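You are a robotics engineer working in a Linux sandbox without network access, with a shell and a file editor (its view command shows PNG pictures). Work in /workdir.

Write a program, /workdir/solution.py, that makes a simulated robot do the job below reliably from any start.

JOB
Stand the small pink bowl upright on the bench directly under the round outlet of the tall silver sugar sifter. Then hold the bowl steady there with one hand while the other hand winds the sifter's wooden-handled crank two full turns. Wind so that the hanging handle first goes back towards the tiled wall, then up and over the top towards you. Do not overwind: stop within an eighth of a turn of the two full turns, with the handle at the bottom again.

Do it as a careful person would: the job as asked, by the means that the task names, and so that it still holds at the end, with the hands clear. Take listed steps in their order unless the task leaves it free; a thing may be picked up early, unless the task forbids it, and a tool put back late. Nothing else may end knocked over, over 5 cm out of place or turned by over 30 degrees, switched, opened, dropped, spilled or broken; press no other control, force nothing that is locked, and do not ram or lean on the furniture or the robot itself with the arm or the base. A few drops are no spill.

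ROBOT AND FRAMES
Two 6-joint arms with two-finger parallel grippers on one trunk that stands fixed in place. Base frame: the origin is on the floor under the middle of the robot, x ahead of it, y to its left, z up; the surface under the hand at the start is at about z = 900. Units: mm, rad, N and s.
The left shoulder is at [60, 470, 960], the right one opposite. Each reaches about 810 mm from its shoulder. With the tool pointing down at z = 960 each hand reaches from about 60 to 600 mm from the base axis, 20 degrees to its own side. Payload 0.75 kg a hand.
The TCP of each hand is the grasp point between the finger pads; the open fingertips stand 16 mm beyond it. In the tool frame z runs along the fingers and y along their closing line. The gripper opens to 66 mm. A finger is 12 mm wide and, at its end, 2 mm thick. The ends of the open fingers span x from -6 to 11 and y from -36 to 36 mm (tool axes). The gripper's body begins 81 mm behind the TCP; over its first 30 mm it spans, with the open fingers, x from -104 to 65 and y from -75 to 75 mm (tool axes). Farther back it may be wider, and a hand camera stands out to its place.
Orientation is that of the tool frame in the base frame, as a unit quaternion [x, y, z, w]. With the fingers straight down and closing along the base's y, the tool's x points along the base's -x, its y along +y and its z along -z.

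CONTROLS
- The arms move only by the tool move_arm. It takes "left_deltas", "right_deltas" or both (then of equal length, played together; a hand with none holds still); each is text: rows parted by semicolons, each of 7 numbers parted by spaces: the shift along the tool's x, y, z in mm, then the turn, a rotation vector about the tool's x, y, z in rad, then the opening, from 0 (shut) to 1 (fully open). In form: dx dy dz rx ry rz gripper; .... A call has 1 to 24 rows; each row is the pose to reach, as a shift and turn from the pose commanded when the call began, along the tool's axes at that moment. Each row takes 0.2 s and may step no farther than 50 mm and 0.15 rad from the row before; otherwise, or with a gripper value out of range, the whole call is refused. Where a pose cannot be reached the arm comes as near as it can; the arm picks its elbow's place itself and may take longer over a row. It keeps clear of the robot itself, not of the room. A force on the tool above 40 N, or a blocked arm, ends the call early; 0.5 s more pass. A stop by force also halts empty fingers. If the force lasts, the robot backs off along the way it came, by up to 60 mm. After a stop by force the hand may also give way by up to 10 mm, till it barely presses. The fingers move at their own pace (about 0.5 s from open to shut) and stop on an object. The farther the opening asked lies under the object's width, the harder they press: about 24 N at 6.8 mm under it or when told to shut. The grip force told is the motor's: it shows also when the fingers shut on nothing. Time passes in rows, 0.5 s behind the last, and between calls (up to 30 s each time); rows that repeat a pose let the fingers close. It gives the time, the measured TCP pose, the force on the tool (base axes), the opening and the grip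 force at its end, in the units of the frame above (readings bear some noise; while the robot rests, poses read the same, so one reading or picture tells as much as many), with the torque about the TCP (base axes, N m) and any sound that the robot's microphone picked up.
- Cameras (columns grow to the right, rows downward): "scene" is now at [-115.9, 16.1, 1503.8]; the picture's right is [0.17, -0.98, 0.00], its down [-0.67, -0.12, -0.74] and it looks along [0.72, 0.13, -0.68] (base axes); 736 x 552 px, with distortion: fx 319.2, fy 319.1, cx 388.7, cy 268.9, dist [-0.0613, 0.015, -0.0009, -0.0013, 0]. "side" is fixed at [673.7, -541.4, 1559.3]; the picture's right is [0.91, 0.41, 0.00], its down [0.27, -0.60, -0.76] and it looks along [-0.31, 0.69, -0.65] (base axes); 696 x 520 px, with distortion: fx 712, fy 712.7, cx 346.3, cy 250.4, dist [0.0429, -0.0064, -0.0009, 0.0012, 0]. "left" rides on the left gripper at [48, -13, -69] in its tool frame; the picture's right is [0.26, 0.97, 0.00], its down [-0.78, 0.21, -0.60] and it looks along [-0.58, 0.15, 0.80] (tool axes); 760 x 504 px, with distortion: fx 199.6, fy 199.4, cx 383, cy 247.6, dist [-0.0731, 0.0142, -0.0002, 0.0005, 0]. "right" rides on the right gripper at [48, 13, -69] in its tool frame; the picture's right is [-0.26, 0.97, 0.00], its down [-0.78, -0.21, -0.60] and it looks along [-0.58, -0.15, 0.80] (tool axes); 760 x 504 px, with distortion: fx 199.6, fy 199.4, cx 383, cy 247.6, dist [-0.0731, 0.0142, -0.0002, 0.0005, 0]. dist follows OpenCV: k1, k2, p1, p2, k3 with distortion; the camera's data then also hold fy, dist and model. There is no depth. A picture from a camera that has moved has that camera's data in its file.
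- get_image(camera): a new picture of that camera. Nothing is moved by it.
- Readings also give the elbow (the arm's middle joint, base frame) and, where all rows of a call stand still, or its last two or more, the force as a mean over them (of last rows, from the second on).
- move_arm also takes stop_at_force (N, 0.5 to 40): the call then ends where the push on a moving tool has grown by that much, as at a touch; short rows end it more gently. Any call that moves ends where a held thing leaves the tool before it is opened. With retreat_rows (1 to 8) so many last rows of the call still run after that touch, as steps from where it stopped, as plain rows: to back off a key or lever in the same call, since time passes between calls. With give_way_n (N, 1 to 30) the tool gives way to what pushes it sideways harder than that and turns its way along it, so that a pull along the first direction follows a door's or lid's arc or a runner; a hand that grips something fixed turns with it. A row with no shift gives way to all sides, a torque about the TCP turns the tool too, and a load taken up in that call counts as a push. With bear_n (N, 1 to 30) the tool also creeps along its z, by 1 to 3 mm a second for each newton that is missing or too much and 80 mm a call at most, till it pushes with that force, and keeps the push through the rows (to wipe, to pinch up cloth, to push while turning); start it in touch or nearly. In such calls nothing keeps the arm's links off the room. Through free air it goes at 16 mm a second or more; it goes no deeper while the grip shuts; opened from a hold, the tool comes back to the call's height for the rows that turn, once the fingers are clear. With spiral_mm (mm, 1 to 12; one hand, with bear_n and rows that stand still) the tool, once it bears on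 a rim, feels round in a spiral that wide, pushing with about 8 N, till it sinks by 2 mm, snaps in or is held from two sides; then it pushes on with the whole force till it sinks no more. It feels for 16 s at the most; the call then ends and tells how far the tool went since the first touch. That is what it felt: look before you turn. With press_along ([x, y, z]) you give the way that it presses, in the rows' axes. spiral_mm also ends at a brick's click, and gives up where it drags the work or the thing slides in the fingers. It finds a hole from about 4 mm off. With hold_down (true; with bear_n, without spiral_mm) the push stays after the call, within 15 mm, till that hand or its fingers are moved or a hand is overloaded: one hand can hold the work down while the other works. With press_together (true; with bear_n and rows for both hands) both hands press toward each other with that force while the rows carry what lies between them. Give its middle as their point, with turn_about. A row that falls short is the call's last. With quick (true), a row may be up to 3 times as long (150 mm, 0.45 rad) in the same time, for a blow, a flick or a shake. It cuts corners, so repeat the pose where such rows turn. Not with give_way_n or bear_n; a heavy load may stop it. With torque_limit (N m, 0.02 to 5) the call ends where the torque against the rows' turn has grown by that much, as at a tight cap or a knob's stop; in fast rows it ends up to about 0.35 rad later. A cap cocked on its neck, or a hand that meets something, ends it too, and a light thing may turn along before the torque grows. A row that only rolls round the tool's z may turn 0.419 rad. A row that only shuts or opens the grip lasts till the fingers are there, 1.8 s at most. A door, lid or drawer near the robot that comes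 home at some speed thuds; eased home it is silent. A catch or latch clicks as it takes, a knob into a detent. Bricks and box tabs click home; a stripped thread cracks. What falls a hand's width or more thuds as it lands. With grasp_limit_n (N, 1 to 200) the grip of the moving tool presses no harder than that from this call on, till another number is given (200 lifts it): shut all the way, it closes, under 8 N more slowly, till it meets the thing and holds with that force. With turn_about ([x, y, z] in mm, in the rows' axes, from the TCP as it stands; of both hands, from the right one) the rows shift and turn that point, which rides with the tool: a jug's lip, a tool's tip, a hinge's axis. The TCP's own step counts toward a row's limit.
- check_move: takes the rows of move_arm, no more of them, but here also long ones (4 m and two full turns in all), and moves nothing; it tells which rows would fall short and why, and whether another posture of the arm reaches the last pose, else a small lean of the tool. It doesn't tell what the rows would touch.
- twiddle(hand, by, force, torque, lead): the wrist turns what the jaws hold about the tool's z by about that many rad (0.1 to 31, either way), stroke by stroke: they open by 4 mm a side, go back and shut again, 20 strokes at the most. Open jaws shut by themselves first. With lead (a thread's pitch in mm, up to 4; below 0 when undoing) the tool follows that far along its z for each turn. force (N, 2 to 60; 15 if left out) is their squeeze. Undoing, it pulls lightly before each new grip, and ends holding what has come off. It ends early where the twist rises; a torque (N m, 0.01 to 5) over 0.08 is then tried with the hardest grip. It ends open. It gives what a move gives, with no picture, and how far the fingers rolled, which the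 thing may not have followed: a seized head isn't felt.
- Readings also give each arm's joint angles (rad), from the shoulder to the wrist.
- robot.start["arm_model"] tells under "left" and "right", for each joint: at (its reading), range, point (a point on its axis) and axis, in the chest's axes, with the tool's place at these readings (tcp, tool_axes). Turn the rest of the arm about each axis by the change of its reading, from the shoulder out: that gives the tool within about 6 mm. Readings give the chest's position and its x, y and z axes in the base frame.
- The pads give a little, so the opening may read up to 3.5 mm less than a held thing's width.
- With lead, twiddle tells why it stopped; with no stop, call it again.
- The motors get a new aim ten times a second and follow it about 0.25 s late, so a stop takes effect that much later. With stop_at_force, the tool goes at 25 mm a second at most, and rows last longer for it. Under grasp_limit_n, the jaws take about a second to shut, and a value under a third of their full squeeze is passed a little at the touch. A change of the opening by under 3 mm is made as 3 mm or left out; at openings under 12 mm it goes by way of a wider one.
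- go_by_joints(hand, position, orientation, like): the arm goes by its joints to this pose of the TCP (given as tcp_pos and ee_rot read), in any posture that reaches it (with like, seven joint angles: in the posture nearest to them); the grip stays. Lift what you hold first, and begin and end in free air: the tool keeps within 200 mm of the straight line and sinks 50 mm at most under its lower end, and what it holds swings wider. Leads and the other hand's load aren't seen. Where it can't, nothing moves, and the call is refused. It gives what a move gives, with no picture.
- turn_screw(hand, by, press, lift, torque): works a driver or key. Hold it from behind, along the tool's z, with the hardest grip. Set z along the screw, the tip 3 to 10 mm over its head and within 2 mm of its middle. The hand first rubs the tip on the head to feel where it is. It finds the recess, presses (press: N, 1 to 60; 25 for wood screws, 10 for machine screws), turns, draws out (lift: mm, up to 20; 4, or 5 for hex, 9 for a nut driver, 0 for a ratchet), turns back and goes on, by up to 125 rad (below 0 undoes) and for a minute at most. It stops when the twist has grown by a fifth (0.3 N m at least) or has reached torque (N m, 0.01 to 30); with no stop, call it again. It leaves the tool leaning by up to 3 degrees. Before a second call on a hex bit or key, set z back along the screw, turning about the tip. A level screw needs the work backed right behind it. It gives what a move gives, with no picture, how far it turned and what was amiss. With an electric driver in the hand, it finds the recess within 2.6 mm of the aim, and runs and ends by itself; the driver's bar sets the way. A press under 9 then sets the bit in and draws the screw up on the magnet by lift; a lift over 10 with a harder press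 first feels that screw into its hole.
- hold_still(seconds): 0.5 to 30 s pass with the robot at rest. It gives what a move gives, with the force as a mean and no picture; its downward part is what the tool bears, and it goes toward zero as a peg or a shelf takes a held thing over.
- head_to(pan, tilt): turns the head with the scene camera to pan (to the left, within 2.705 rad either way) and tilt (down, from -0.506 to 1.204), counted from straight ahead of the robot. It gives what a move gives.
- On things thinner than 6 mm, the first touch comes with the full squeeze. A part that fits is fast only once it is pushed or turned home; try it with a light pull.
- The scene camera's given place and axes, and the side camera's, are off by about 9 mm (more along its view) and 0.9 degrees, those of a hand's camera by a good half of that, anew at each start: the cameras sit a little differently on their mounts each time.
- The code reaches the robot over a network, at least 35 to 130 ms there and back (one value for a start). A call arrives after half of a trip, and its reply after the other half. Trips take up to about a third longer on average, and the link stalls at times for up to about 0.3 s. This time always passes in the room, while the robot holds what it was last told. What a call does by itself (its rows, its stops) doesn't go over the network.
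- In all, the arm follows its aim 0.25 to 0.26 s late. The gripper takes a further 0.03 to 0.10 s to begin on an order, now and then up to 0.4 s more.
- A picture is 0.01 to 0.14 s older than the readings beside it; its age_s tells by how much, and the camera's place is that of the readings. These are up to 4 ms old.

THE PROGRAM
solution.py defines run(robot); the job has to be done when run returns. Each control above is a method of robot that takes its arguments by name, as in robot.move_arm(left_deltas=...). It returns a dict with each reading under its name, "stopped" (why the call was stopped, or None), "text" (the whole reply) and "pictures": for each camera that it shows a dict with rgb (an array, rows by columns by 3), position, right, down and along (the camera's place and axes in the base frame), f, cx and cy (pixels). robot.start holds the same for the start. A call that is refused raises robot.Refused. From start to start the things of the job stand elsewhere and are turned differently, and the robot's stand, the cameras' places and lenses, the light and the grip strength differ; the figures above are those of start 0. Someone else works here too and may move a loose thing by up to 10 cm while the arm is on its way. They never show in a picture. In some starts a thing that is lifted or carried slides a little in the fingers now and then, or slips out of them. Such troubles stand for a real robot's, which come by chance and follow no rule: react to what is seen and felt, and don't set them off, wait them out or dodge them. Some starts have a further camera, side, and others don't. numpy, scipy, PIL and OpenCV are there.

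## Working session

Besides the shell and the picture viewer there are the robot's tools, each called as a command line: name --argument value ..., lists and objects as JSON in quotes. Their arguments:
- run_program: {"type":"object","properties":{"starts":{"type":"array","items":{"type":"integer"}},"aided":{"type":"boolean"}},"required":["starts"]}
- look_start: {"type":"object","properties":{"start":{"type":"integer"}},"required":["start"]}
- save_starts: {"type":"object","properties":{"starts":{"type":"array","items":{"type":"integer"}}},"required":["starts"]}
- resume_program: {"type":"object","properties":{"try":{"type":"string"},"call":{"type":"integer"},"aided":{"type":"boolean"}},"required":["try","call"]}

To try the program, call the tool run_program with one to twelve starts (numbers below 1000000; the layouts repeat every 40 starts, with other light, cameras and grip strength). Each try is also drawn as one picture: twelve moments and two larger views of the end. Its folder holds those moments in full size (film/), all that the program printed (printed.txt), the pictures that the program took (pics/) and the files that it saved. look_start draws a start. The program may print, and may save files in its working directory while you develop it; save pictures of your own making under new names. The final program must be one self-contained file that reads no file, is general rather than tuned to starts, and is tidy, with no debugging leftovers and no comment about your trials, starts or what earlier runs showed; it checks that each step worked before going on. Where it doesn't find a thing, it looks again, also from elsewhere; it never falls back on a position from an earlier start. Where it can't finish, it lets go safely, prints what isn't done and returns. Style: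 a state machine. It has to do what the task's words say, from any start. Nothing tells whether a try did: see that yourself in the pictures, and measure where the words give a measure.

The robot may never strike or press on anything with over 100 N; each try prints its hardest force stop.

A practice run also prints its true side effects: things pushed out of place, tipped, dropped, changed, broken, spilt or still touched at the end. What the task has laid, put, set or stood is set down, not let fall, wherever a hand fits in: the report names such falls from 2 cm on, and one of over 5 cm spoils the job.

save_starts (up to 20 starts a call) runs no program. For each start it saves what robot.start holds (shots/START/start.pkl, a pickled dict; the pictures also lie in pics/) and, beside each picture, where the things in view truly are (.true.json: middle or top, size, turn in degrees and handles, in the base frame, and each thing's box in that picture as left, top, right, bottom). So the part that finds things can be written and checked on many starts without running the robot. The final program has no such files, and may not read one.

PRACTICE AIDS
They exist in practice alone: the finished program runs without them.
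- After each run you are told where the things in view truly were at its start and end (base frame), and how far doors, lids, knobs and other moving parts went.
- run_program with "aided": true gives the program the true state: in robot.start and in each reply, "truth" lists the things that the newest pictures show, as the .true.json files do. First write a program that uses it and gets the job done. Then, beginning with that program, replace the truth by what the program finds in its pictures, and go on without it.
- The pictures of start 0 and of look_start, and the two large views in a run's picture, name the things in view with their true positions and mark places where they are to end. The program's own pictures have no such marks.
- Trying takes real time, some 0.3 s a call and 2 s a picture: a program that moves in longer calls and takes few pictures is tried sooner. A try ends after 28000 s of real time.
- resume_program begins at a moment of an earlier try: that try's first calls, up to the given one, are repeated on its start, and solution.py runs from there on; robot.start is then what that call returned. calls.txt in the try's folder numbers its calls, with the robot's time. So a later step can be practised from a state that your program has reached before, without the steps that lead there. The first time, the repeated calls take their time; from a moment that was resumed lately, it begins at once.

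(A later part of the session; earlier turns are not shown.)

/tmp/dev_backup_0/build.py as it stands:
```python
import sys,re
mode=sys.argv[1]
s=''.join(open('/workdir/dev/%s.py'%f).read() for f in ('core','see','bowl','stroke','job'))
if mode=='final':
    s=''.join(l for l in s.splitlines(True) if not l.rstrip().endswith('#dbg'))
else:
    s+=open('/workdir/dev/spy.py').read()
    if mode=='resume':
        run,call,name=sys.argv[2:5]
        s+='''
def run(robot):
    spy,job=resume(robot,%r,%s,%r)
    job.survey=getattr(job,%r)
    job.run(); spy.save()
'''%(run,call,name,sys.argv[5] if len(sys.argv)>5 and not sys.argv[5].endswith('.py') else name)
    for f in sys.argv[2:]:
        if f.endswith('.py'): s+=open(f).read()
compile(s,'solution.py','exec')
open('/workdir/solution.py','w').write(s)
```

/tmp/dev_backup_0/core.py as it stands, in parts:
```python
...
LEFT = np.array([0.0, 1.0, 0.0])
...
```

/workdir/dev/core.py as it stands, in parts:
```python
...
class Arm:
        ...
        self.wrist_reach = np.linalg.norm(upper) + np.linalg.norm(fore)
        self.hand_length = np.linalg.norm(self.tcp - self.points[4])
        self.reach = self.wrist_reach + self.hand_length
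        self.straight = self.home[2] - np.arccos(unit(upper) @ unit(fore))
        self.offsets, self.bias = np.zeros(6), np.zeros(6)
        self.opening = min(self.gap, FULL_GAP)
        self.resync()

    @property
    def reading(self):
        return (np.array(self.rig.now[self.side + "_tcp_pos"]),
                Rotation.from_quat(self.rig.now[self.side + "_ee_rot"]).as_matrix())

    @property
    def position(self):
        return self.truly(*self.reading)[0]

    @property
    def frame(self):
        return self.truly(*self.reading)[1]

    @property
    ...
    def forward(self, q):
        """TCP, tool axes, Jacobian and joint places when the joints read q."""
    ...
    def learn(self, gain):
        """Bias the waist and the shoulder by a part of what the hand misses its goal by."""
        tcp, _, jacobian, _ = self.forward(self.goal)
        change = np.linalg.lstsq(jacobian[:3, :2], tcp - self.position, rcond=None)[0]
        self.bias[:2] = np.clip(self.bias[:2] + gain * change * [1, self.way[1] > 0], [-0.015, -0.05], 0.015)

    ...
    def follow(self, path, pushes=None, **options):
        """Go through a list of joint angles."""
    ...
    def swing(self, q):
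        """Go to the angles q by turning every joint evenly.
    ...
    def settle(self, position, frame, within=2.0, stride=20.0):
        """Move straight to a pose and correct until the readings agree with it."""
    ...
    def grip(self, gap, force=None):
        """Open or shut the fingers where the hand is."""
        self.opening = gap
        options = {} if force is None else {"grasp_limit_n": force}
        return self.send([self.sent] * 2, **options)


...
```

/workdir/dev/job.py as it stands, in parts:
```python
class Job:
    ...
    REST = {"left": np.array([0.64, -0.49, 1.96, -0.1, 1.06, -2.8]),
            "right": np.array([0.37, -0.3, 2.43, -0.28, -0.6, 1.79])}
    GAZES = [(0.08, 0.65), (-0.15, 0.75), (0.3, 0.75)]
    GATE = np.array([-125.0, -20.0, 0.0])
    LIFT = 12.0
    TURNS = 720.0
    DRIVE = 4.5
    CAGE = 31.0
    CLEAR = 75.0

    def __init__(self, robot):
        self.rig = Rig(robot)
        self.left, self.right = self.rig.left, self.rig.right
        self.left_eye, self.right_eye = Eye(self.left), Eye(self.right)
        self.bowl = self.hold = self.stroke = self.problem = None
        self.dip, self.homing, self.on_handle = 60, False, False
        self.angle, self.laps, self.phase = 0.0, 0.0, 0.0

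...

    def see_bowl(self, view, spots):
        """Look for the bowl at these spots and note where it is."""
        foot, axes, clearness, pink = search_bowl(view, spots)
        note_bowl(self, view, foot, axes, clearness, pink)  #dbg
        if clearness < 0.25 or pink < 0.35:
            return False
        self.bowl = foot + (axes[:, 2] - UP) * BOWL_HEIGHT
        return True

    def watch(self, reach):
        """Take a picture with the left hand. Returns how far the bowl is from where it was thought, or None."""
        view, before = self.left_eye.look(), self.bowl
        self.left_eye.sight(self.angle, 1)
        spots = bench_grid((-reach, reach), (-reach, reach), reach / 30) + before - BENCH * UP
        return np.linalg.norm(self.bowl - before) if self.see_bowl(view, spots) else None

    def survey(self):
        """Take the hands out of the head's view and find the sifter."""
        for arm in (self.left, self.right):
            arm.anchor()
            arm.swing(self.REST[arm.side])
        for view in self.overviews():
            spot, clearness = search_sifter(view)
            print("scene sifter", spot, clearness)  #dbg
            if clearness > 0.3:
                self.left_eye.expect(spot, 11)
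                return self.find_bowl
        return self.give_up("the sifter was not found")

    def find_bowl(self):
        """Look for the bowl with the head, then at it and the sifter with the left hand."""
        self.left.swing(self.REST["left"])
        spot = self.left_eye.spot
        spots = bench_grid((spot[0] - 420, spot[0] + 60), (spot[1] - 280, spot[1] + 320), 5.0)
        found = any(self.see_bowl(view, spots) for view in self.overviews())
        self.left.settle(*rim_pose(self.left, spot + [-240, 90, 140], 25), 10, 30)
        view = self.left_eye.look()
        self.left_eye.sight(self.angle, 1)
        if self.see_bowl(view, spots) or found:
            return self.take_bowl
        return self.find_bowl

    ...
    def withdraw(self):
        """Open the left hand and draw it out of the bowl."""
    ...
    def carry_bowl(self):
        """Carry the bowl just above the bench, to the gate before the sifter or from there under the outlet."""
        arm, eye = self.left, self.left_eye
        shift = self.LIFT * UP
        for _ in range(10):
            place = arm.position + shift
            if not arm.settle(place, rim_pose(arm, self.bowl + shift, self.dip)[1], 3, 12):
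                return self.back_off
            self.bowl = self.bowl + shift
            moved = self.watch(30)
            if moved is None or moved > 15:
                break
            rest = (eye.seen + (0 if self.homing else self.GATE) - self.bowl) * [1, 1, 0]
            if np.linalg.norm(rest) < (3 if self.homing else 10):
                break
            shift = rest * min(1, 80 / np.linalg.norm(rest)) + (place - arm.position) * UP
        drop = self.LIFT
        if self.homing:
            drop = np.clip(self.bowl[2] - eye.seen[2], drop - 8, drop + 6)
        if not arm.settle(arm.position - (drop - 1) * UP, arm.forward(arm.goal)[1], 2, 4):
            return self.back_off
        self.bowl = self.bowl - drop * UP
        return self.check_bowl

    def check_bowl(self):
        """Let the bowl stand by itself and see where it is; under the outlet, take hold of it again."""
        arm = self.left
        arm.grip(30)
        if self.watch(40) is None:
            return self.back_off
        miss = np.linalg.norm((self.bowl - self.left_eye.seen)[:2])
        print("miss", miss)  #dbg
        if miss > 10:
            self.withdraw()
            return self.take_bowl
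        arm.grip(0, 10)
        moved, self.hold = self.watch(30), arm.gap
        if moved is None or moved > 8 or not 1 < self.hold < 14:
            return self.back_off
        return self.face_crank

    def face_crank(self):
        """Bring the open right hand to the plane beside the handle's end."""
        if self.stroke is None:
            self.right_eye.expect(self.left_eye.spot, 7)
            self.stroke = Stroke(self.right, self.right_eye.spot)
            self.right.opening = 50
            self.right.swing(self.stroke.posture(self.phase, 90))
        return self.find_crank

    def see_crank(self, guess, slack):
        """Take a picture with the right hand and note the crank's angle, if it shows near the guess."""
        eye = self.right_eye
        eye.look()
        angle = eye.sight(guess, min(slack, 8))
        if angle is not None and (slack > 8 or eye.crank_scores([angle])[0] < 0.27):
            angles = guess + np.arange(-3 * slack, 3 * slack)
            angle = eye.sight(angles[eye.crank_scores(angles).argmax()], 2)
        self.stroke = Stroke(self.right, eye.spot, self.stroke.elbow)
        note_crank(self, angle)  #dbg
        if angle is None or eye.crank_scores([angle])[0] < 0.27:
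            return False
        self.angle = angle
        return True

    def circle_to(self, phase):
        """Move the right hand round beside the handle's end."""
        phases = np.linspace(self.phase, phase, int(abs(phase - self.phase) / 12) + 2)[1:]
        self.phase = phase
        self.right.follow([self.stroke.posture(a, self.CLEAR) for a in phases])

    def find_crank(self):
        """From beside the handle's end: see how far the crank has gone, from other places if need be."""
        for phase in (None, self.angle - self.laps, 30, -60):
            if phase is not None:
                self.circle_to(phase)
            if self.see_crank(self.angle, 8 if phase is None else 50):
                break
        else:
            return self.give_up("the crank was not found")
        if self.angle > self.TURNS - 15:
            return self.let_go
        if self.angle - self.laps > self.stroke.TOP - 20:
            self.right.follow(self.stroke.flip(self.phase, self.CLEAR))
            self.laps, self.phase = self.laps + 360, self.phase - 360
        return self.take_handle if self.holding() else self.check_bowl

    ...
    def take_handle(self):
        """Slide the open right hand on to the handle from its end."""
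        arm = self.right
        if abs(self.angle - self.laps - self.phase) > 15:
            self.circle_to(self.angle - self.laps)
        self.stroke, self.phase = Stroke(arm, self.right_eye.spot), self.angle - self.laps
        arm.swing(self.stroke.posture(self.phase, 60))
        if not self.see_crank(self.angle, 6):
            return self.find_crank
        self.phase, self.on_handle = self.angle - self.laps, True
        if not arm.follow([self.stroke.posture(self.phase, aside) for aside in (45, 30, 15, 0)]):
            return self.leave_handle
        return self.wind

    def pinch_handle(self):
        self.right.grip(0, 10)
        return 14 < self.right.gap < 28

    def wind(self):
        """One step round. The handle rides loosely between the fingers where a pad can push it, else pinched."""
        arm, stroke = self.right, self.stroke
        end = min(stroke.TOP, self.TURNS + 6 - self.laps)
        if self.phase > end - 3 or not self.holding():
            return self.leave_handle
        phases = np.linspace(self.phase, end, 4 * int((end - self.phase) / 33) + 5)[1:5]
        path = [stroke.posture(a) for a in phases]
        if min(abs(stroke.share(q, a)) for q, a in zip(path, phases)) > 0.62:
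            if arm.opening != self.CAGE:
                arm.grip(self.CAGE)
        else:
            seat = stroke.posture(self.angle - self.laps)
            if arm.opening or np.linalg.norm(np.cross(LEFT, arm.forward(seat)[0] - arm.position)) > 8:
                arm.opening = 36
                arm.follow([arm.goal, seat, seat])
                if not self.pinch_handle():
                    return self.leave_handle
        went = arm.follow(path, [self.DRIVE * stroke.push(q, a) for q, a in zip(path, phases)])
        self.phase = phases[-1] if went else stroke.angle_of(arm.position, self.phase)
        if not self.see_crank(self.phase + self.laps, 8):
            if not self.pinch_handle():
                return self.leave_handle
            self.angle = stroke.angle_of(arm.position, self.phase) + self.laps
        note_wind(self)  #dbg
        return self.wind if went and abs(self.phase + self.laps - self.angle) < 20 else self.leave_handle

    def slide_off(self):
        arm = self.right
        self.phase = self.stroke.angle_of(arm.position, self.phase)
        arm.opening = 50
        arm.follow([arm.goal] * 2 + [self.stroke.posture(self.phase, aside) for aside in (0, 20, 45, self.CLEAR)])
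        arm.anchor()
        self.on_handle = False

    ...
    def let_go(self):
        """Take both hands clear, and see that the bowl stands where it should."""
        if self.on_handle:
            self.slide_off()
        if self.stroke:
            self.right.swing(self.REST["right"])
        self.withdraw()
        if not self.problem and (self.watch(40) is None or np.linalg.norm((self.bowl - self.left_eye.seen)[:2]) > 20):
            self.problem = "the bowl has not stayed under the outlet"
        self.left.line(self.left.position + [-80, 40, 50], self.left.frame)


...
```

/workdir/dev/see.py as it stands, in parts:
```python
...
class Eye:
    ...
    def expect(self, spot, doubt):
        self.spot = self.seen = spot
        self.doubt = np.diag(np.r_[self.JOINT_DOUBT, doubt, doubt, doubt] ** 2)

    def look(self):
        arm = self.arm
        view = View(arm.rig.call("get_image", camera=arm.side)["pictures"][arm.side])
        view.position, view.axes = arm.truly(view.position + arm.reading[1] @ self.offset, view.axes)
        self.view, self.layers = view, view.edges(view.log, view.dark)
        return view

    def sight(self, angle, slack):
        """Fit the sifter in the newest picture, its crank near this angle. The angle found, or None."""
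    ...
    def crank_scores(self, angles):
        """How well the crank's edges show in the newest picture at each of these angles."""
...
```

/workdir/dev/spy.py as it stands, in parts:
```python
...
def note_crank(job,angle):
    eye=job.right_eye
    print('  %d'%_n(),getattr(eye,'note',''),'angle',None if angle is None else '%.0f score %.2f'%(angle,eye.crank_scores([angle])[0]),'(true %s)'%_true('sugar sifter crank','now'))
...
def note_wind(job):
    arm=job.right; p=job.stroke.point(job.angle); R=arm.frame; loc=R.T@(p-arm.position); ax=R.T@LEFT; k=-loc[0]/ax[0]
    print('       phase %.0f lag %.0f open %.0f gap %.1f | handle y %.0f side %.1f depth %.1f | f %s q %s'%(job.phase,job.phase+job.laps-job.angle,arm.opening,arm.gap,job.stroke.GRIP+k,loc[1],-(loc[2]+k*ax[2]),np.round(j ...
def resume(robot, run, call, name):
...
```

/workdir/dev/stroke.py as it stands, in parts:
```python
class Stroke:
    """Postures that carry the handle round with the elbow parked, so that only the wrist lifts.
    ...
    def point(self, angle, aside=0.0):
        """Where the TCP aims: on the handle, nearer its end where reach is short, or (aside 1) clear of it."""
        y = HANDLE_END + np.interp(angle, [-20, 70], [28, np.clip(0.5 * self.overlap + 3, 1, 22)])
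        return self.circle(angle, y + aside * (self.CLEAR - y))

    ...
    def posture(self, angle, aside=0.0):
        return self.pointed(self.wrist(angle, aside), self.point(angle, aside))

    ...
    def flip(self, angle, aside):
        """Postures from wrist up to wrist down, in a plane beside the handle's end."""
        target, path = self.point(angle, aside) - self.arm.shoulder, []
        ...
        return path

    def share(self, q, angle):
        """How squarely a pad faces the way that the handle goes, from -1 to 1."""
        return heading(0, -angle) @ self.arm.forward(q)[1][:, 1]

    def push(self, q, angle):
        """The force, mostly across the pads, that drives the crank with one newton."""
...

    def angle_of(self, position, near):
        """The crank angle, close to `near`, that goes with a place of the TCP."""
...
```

```bash
cd /workdir/dev && python - <<'EOF'
s=open('job.py').read()
def rep(a,b):
    global s
    assert s.count(a)==1,(s.count(a),a)
    s=s.replace(a,b)
rep("    CLEAR = 75.0\n","")
rep('''    def see_bowl(self, view, spots):
        """Look for the bowl at these spots and note where it is."""''','''    def see_bowl(self, view, spots, least=0.25):
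        """Look for the bowl at these spots and note where it is."""''')
rep("if clearness < 0.25 or pink < 0.35:","if clearness < least or pink < 0.35:")
rep("if self.see_bowl(view, spots) or found:","if self.see_bowl(view, spots, 0.3) or found:")
rep('''    def survey(self):''','''    @property
    def miss(self):
        """The level shift that would bring the bowl right under the outlet."""
        return (self.left_eye.seen - self.bowl) * [1, 1, 0]

    def survey(self):''')
rep('''            rest = (eye.seen + (0 if self.homing else self.GATE) - self.bowl) * [1, 1, 0]
''','''            rest = self.miss + (0 if self.homing else self.GATE)
''')
rep('''        drop = self.LIFT
        if self.homing:
            drop = np.clip(self.bowl[2] - eye.seen[2], drop - 8, drop + 6)
''','''        drop = np.clip(self.bowl[2] - eye.seen[2], self.LIFT - 8, self.LIFT + 6)
''')
a=s.index("    def check_bowl(self):"); b=s.index("    def circle_to(self")
s=s[:a]+'''    def check_bowl(self):
        """Let the bowl stand by itself and see where it is."""
        self.left.grip(30)
        if self.watch(40) is None:
            return self.back_off
        print("miss", self.miss)  #dbg
        if np.linalg.norm(self.miss) < 14:
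            return self.hold_bowl
        self.withdraw()
        return self.take_bowl

    def hold_bowl(self):
        """Pinch the rim of the standing bowl lightly, and slide it the last bit of the way."""
        arm = self.left
        arm.grip(0, 10)
        for nudges in range(4):
            moved, self.hold = self.watch(30), arm.gap
            print("miss", self.miss)  #dbg
            if moved is None or moved > 15 or not 1 < self.hold < 14:
                break
            if np.linalg.norm(self.miss) < 5 + 2 * nudges:
                return self.face_crank
            arm.settle(arm.position + self.miss, arm.forward(arm.goal)[1], 2, 4)
            self.bowl = self.bowl + self.miss
        return self.back_off

    def face_crank(self):
        """Bring the open right hand to the plane beside the handle's end, and get its bearings."""
        arm, eye = self.right, self.right_eye
        if self.stroke is None:
            eye.expect(self.left_eye.spot, 7)
            self.stroke = Stroke(arm, eye.spot)
            arm.opening = 50
            arm.swing(self.stroke.posture(self.phase, 1.2))
            eye.look()
            eye.sight(self.angle, 2)
        return self.find_crank

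    def see_crank(self, guess, reach=24):
        """Take a picture with the right hand and note the crank's angle, if it shows near the guess."""
        eye, angles, angle = self.right_eye, guess + np.arange(-reach, reach + 1), np.inf
        eye.look()
        for _ in range(3):
            best = angles[eye.crank_scores(angles).argmax()]
            if angle is None or abs(best - angle) < 5:
                break
            angle = eye.sight(best, 4)
        self.stroke = Stroke(self.right, eye.spot, self.stroke.elbow)
        note_crank(self, angle)  #dbg
        if angle is None or eye.crank_scores([angle])[0] < 0.27:
            return False
        self.angle = angle
        return True

'''+s[b:]
rep("self.stroke.posture(a, self.CLEAR) for a in phases","self.stroke.posture(a, 1) for a in phases")
rep("self.see_crank(self.angle, 8 if phase is None else 50)","self.see_crank(self.angle, 30 if phase is None else 150)")
rep("self.stroke.flip(self.phase, self.CLEAR)","self.stroke.flip(self.phase, 1)")
rep('''        arm.swing(self.stroke.posture(self.phase, 60))
        if not self.see_crank(self.angle, 6):
            return self.find_crank
        self.phase, self.on_handle = self.angle - self.laps, True
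        if not arm.follow([self.stroke.posture(self.phase, aside) for aside in (45, 30, 15, 0)]):
            return self.leave_handle
        return self.wind
''','''        arm.swing(self.stroke.posture(self.phase, 0.8))
        arm.learn(1)
        if not self.see_crank(self.angle, 12):
            return self.find_crank
        self.phase, self.on_handle = self.angle - self.laps, True
        if not arm.follow([self.stroke.posture(self.phase, aside) for aside in (0.6, 0.4, 0.2, 0)]):
            return self.leave_handle
        arm.learn(0.8)
        return self.wind
''')
a=s.index("        phases = np.linspace(self.phase, end, 4"); b=s.index("    def slide_off(self")
s=s[:a]+'''        stride = 17 if stroke.overlap < 15 and 45 < self.phase < 150 else 33
        phases = np.linspace(self.phase, end, 4 * int((end - self.phase) / stride) + 5)[1:5]
        path = [stroke.posture(a) for a in phases]
        if min(abs(stroke.share(q, a)) for q, a in zip(path, phases)) > 0.62:
            if arm.opening != self.CAGE:
                arm.grip(self.CAGE)
        elif arm.opening and not self.pinch_handle():
            return self.leave_handle
        went = arm.follow(path, [self.DRIVE * stroke.push(q, a) for q, a in zip(path, phases)])
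        arm.learn(0.6 * went)
        self.phase = phases[-1] if went else stroke.angle_of(arm.position, self.phase)
        reached = stroke.angle_of(arm.position, self.phase) + self.laps
        if not self.see_crank(reached - 3):
            if not self.pinch_handle():
                return self.leave_handle
            self.angle = reached
        note_wind(self)  #dbg
        apart = np.linalg.norm(np.cross(LEFT, self.stroke.point(self.angle - self.laps) - arm.position))
        return self.wind if went and apart < 24 else self.leave_handle

'''+s[b:]
rep("for aside in (0, 20, 45, self.CLEAR)","for aside in (0, 0.3, 0.6, 1)")
rep("(self.watch(40) is None or np.linalg.norm((self.bowl - self.left_eye.seen)[:2]) > 20)","(self.watch(40) is None or np.linalg.norm(self.miss) > 20)")
open('job.py','w').write(s)
s=open('spy.py').read()
rep("p=job.stroke.point(job.angle);","p=job.stroke.point(job.angle-job.laps);")
rep("job.stroke.GRIP+k","p[1]-job.stroke.spot[1]+k")
open('spy.py','w').write(s)
EOF
cd /workdir && python dev/build.py dev && cat dev/werr.py dev/summ.py dev/replay.py
```

```text
exec(open('/workdir/dev/vis.py').read())
class Fake:
    def __init__(s,st): s.start=st
for run in sys.argv[1:]:
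    log=pickle.load(open('/workdir/runs/%s/log.pkl'%run,'rb')); st=pickle.load(open('/workdir/runs/%s/states.pkl'%run,'rb')); rig=Rig(Fake(log[0][2])); arm=rig.right; nows=[]; now={}
    for n,k,d in log: now={**now,**d}; nows.append(now)
    print(run)
    for (i,name),s in st.items():
        if name in('wind','leave_handle'):
            rig.now=nows[i]; arm.__dict__.update(s['right']); j=s['job']
            print('%4d %-5s phase %4.0f lag %4.0f open %2.0f'%(i,name[:5],j['phase'],j['phase']+j['laps']-j['angle'],arm.opening),'hand-plan',np.round(arm.forward(arm.angles)[0]-arm.forward(arm.goal)[0]),'dq',np.round(1000*(arm.angles-arm.goal)),'way',arm.way[:3])
import pickle, json, glob, sys
import numpy as np
for s in range(40):
    try: d=pickle.load(open(f'shots/{s}/start.pkl','rb'))
    except Exception as e: continue
    th={}
    for f in glob.glob(f'shots/{s}/pics/*.true.json'):
        for t in json.load(open(f))['things']: th[t['name']]=t
    b=th.get('small bowl',{}); st=th.get('sugar sifter stand',{}); c=th.get('sugar sifter crank',{})
    print(s,list(d['pictures'])[3:], 'bowl',b.get('centre'),b.get('size'),'stand',st.get('top'),st.get('yaw'),'crank',c.get('pivot'),c.get('handles'),c.get('axis'),c.get('now'))
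    print('      ',d['left_tcp_pos'],d['right_tcp_pos'],d['head pan, tilt'],d['chest position'],[(k,t.get('centre')) for k,t in th.items() if k not in('small bowl','sugar sifter stand','sugar sifter crank')])
exec(open('/workdir/dev/vis.py').read())
class Fake:
    def __init__(s,st): s.start=st
LAST={}
def note_sifter(eye,seen,lean,angle,clearness,z): LAST.update(clear=clearness,z=z,angle=angle,n=len(outline(eye.view,[SIFTER],[(lean,seen)])[0]))
def replay(run,side,last=10**9,only=None):
    log=pickle.load(open('/workdir/runs/%s/log.pkl'%run,'rb')); st=dict(log[0][2]); st['pictures']={}
    for c in ('left','right'):
        j=json.load(open('/workdir/runs/%s/pics/000_%s.json'%(run,c))); j['rgb']=cv2.imread('/workdir/runs/%s/pics/000_%s.png'%(run,c))[:,:,::-1]; st['pictures'][c]=j
    rig=Rig(Fake(st)); arm=getattr(rig,side); eye=Eye(arm); pics=runpics(run,side)
    S=np.array(pics[0][3]['sugar sifter stand']['top']); eye.expect(S+[5,8,-4],10)
    for i,pic,now,T in pics:
        if i>last or (only and not only(i)): continue
        rig.now=now; rig.call=lambda *a,**k:{'pictures':{side:pic}}
        eye.look(); tr=T['sugar sifter crank']['now']; t=time.time()
        a=eye.sight(tr+(5 if side=='right' else 0),7 if side=='right' else 1)
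        z=LAST['z']
        print('%4d'%i,'z',z[:3],np.degrees(z[3:]),'clear %.2f n %3d'%(LAST['clear'],LAST['n']),'ang err %5.1f'%(LAST['angle']-tr),'crank %.2f'%(0 if a is None else eye.crank_scores([a])[0]),'off',np.degrees(arm.offsets),'spot',eye.spot-S,'res',eye.seen-eye.spot,np.degrees(rotvec(eye.lean)),'%.1fs'%(time.time()-t))
if __name__=='__main__':
    replay(sys.argv[1],sys.argv[2])
```

run_program --starts '[11,8]' --aided true

```text
start 11: the program ran to its end; ended at 249 s after 158 calls; force stops 2, the hardest at 40 N; side effects: none; picture: runs/019_start11/film.png
truly, at the start (base frame, mm): small bowl middle [404.0, 3.0, 928.0], turned 76.0 degrees; sugar sifter stand top [640.0, 70.0, 900.0], turned -180.0 degrees; sugar sifter crank middle [640.0, -15.0, 1033.0], turned to 0.0 degrees (shut 0.0, open 360.0); egg wash bowl middle [440.0, -150.0, 920.0], turned 180.0 degrees; plum pastry middle [419.0, 260.0, 915.0]; chilled pie in its tin middle [562.0, -150.0, 915.0], turned 180.0 degrees
truly, at the end (base frame, mm): small bowl middle [639.0, 76.0, 928.0], turned 102.0 degrees; sugar sifter stand top [640.0, 70.0, 900.0], turned -180.0 degrees; sugar sifter crank middle [632.0, -15.0, 1034.0], turned to 713.4 degrees (shut 0.0, open 360.0); chilled pie in its tin middle [562.0, -150.0, 915.0], turned 180.0 degrees; glazing brush middle [735.0, -160.0, 906.0], turned -90.0 degrees; plum pastry middle [419.0, 260.0, 915.0]; poppy seed mill crank middle [640.0, 395.0, 1033.0], turned to 0.0 degrees (shut 0.0, open 360.0); egg wash bowl middle [440.0, -150.0, 920.0], turned 180.0 degrees; dough ball middle [760.0, -330.0, 919.0]; small steel bowl middle [640.0, 480.0, 930.0], turned 180.0 degrees; rolling pin middle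 [580.0, -450.0, 928.0], turned -90.0 degrees; dough ball middle [760.0, -450.0, 920.0]; baking tray middle [790.0, -450.0, 908.0], turned -90.0 degrees
truly, parts that move: sugar sifter crank turns from 0 (shut) to 360 (open) degrees: 0 at the start, 0 to 713.4 on the way, 713.4 at the end; poppy seed mill crank turns from 0 (shut) to 360 (open) degrees: 0 at the start, 0 to 0 on the way, 0 at the end; nozzle drawer slides from 0 (shut) to 370 (open) mm: 0 at the start, 0 to 0 on the way, 0 at the end
[16.  8.  2.] q [ 56.  78.  31.  51. 106. 179.]
  129 r z [ 0. -0.  4.] [0.4 0.8 0. ] clear 0.39 n 669 spot [ 6. -6. -1.] angle 611 score 0.35 (true 608.9)
       phase -112 lag -3 open 31 gap 30.4 | handle y -97 side 0.9 depth -1.6 | f [-9. -8. -3.] q [ 57.  80.  31.  51. 126. 199.]
  132 r z [-1.  0. -1.] [ 0.3  0.1 -0.2] clear 0.38 n 580 spot [ 6. -6. -1.] angle 638 score 0.36 (true 637.9)
       phase -82 lag -0 open 0 gap 20.6 | handle y -111 side 0.0 depth 11.6 | f [-6. -5. -0.] q [ 56.  85.  33.  51. 132. 207.]
  134 r z [ 0. -0. -2.] [ 0.4 -0.1 -0.1] clear 0.46 n 528 spot [ 6. -6. -1.] angle 653 score 0.38 (true 653.8)
       phase -53 lag 14 open 0 gap 16.6 | handle y -120 side -0.4 depth 34.8 | f [-17.  -4.  -2.] q [ 56.  92.  33.  51. 128. 204.]
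== leave_handle  call 134 t=211
== find_crank  call 136 t=215
  137 r z [-0. -0. -2.] [ 0.6 -0.2 -0.2] clear 0.57 n 408 spot [ 6. -6. -1.] angle 653 score 0.56 (true 653.7)
== take_handle  call 137 t=215
  140 r z [-0. -0. -2.] [ 0.4 -0.3 -0.1] clear 0.55 n 452 spot [ 6. -6. -2.] angle 653 score 0.52 (true 653.7)
  144 r z [ 0. -0. -0.] [ 0.3 -0.2  0.1] clear 0.49 n 495 spot [ 6. -6. -2.] angle 671 score 0.42 (true 672.3)
       phase -43 lag 6 open 0 gap 17.4 | handle y -117 side -0.8 depth 28.9 | f [3. 5. 0.] q [ 55.  98.  28.  50. 126. 203.]
  146 r z [-2. -0.  1.] [-0.1 -0.3  0.1] clear 0.45 n 481 spot [ 6. -6. -2.] angle 691 score 0.45 (true 690.7)
       phase -18 lag 11 open 0 gap 16.9 | handle y -117 side -0.0 depth 30.4 | f [-22.  -7.  -9.] q [ 54. 101.  30.  50. 114. 191.]
  149 r z [-0. -0. -0.] [ 0.2 -0.1  0.2] clear 0.50 n 476 spot [ 6. -6. -2.] angle 709 score 0.47 (true 708.9)
       phase 6 lag 17 open 31 gap 31.9 | handle y -131 side -8.6 depth 42.5 | f [23. 15. -4.] q [ 51. 103.  35.  52.  91. 174.]
== leave_handle  call 149 t=234
   STOP call 150 stopped in row 6 (right hand): the force on the tool passed its limit at 40 N (the readings are from after the stop); the commanded pose is now the me
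== find_crank  call 151 t=238
  152 r z [-1. -1.  0.] [ 0.2 -0.2  0. ] clear 0.54 n 495 spot [ 6. -6. -2.] angle 713 score 0.47 (true 713.2)
== let_go  call 152 t=238
   STOP call 153 stopped in row 3 (right hand): the force on the tool passed its limit at 40 N (the readings are from after the stop); the commanded pose is now the me
  157 l z [ 1.  2. -1.] [-0.2 -0.  -0.1] clear 0.57 n 458 spot [1. 3. 3.]
  157 bowl [640.  80. 930.] tilt 2 clear 0.68 pink 0.82 | tilt 0 err [1. 4. 2.] | gap 30.4

start 8: the program ran to its end; ended at 307 s after 193 calls; force stops 6, the hardest at 40 N; side effects: none; picture: runs/019_start8/film.png
truly, at the start (base frame, mm): small bowl middle [380.0, 189.0, 928.0], turned 65.0 degrees; sugar sifter stand top [640.0, 120.0, 900.0], turned 180.0 degrees; sugar sifter crank middle [640.0, 35.0, 1033.0], turned to 0.0 degrees (shut 0.0, open 360.0); egg wash bowl middle [440.0, -100.0, 920.0], turned 180.0 degrees; plum pastry middle [419.0, 310.0, 915.0]; chilled pie in its tin middle [562.0, -100.0, 915.0], turned 180.0 degrees; poppy seed mill crank middle [640.0, 445.0, 1033.0], turned to 0.0 degrees (shut 0.0, open 360.0)
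truly, at the end (base frame, mm): small bowl middle [637.0, 120.0, 928.0], turned 96.0 degrees; sugar sifter stand top [640.0, 120.0, 900.0], turned 180.0 degrees; sugar sifter crank middle [694.0, 35.0, 1061.0], turned to 414.2 degrees (shut 0.0, open 360.0); plum pastry middle [419.0, 310.0, 915.0]; egg wash bowl middle [440.0, -100.0, 920.0], turned 180.0 degrees; poppy seed mill crank middle [640.0, 445.0, 1033.0], turned to 0.0 degrees (shut 0.0, open 360.0); rolling pin middle [580.0, -400.0, 928.0], turned -90.0 degrees; chilled pie in its tin middle [562.0, -100.0, 915.0], turned 180.0 degrees; dough ball middle [760.0, -280.0, 919.0]; small steel bowl middle [640.0, 530.0, 930.0], turned 180.0 degrees; glazing brush middle [735.0, -110.0, 906.0], turned -90.0 degrees; dough ball middle [760.0, -400.0, 920.0]; baking tray middle [790.0, -400.0, 908.0], turned -90.0 degrees; nozzle drawer middle [431.0, -300.0, 697.0], slid to 0.0 (shut 0.0, open 370.0); dough ball middle [760.0, -520.0, 919.0]
truly, parts that move: sugar sifter crank turns from 0 (shut) to 360 (open) degrees: 0 at the start, -2.9 to 414.2 on the way, 414.2 at the end; poppy seed mill crank turns from 0 (shut) to 360 (open) degrees: 0 at the start, 0 to 0 on the way, 0 at the end; nozzle drawer slides from 0 (shut) to 370 (open) mm: 0 at the start, 0 to 0 on the way, 0 at the end

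== take_handle  call 160 t=250
  162 r z [ 2. -1. -1.] [ 0.3 -0.6 -0. ] clear 0.56 n 497 spot [ 2.  2. -8.] angle 408 score 0.52 (true 408.2)
  166 r z [-3.  1. -0.] [ 0.1 -0.   0.1] clear 0.53 n 562 spot [ 2.  2. -8.] angle 406 score 0.49 (true 405.1)
       phase 64 lag 19 open 31 gap 31.4 | handle y -137 side -6.9 depth 7.9 | f [-26.  -6.  -8.] q [ 62. 114.  32.   8.  13. 153.]
   STOP call 167 stopped in row 3 (right hand): the force on the tool passed its limit at 40 N (the readings are from after the stop); the commanded pose is now the me
  168 r z [-1. -0.  1.] [0.1 0.4 0.5] clear 0.54 n 566 spot [ 2.  2. -8.] angle 407 score 0.50 (true 407.1)
       phase 53 lag 6 open 31 gap 30.2 | handle y -139 side -5.6 depth 9.1 | f [13. -1. -1.] q [ 62. 114.  34.  15.   9. 146.]
== leave_handle  call 168 t=263
   STOP call 169 stopped in row 6 (right hand): the force on the tool passed its limit at 40 N (the readings are from after the stop); the commanded pose is now the me
== find_crank  call 170 t=268
  171 r z [ 0.  0. -1.] [ 0.  -0.1  0.4] clear 0.56 n 469 spot [ 2.  2. -8.] angle 407 score 0.57 (true 407.0)
== take_handle  call 171 t=268
  173 r z [ 2. -1. -1.] [ 0.2 -0.7 -0.4] clear 0.55 n 496 spot [ 2.  2. -8.] angle 408 score 0.49 (true 407.0)
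  177 r z [-1. -1.  2.] [0.  0.5 0.5] clear 0.55 n 571 spot [ 2.  2. -8.] angle 405 score 0.51 (true 405.8)
       phase 64 lag 19 open 31 gap 31.6 | handle y -135 side -7.4 depth 6.7 | f [-16.  -4.  -6.] q [ 62. 112.  35.   9.  11. 152.]
   STOP call 178 stopped in row 5 (right hand): the force on the tool passed its limit at 40 N (the readings are from after the stop); the commanded pose is now the me
  179 r z [-1.  0.  1.] [-0.   0.1  0.2] clear 0.56 n 548 spot [ 2.  1. -8.] angle 414 score 0.53 (true 414.2)
       phase 57 lag 2 open 31 gap 32.5 | handle y -140 side -1.9 depth 3.7 | f [ 6.  1. -2.] q [ 61. 114.  32.   5.   9. 152.]
== leave_handle  call 179 t=281
   STOP call 180 stopped in row 6 (right hand): the force on the tool passed its limit at 40 N (the readings are from after the stop); the commanded pose is now the me
== find_crank  call 181 t=286
  182 r z [ 1. -0. -1.] [0.  0.  0.6] clear 0.58 n 468 spot [ 2.  1. -7.] angle 414 score 0.51 (true 414.2)
== take_handle  call 182 t=286
  184 r z [-0.  0. -1.] [ 0.1 -0.2  0.3] clear 0.56 n 490 spot [ 2.  1. -7.] angle 414 score 0.50 (true 414.2)
== let_go  call 185 t=292
Not done: no success in the step wind. The crank has gone 414 of 720 degrees.
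```

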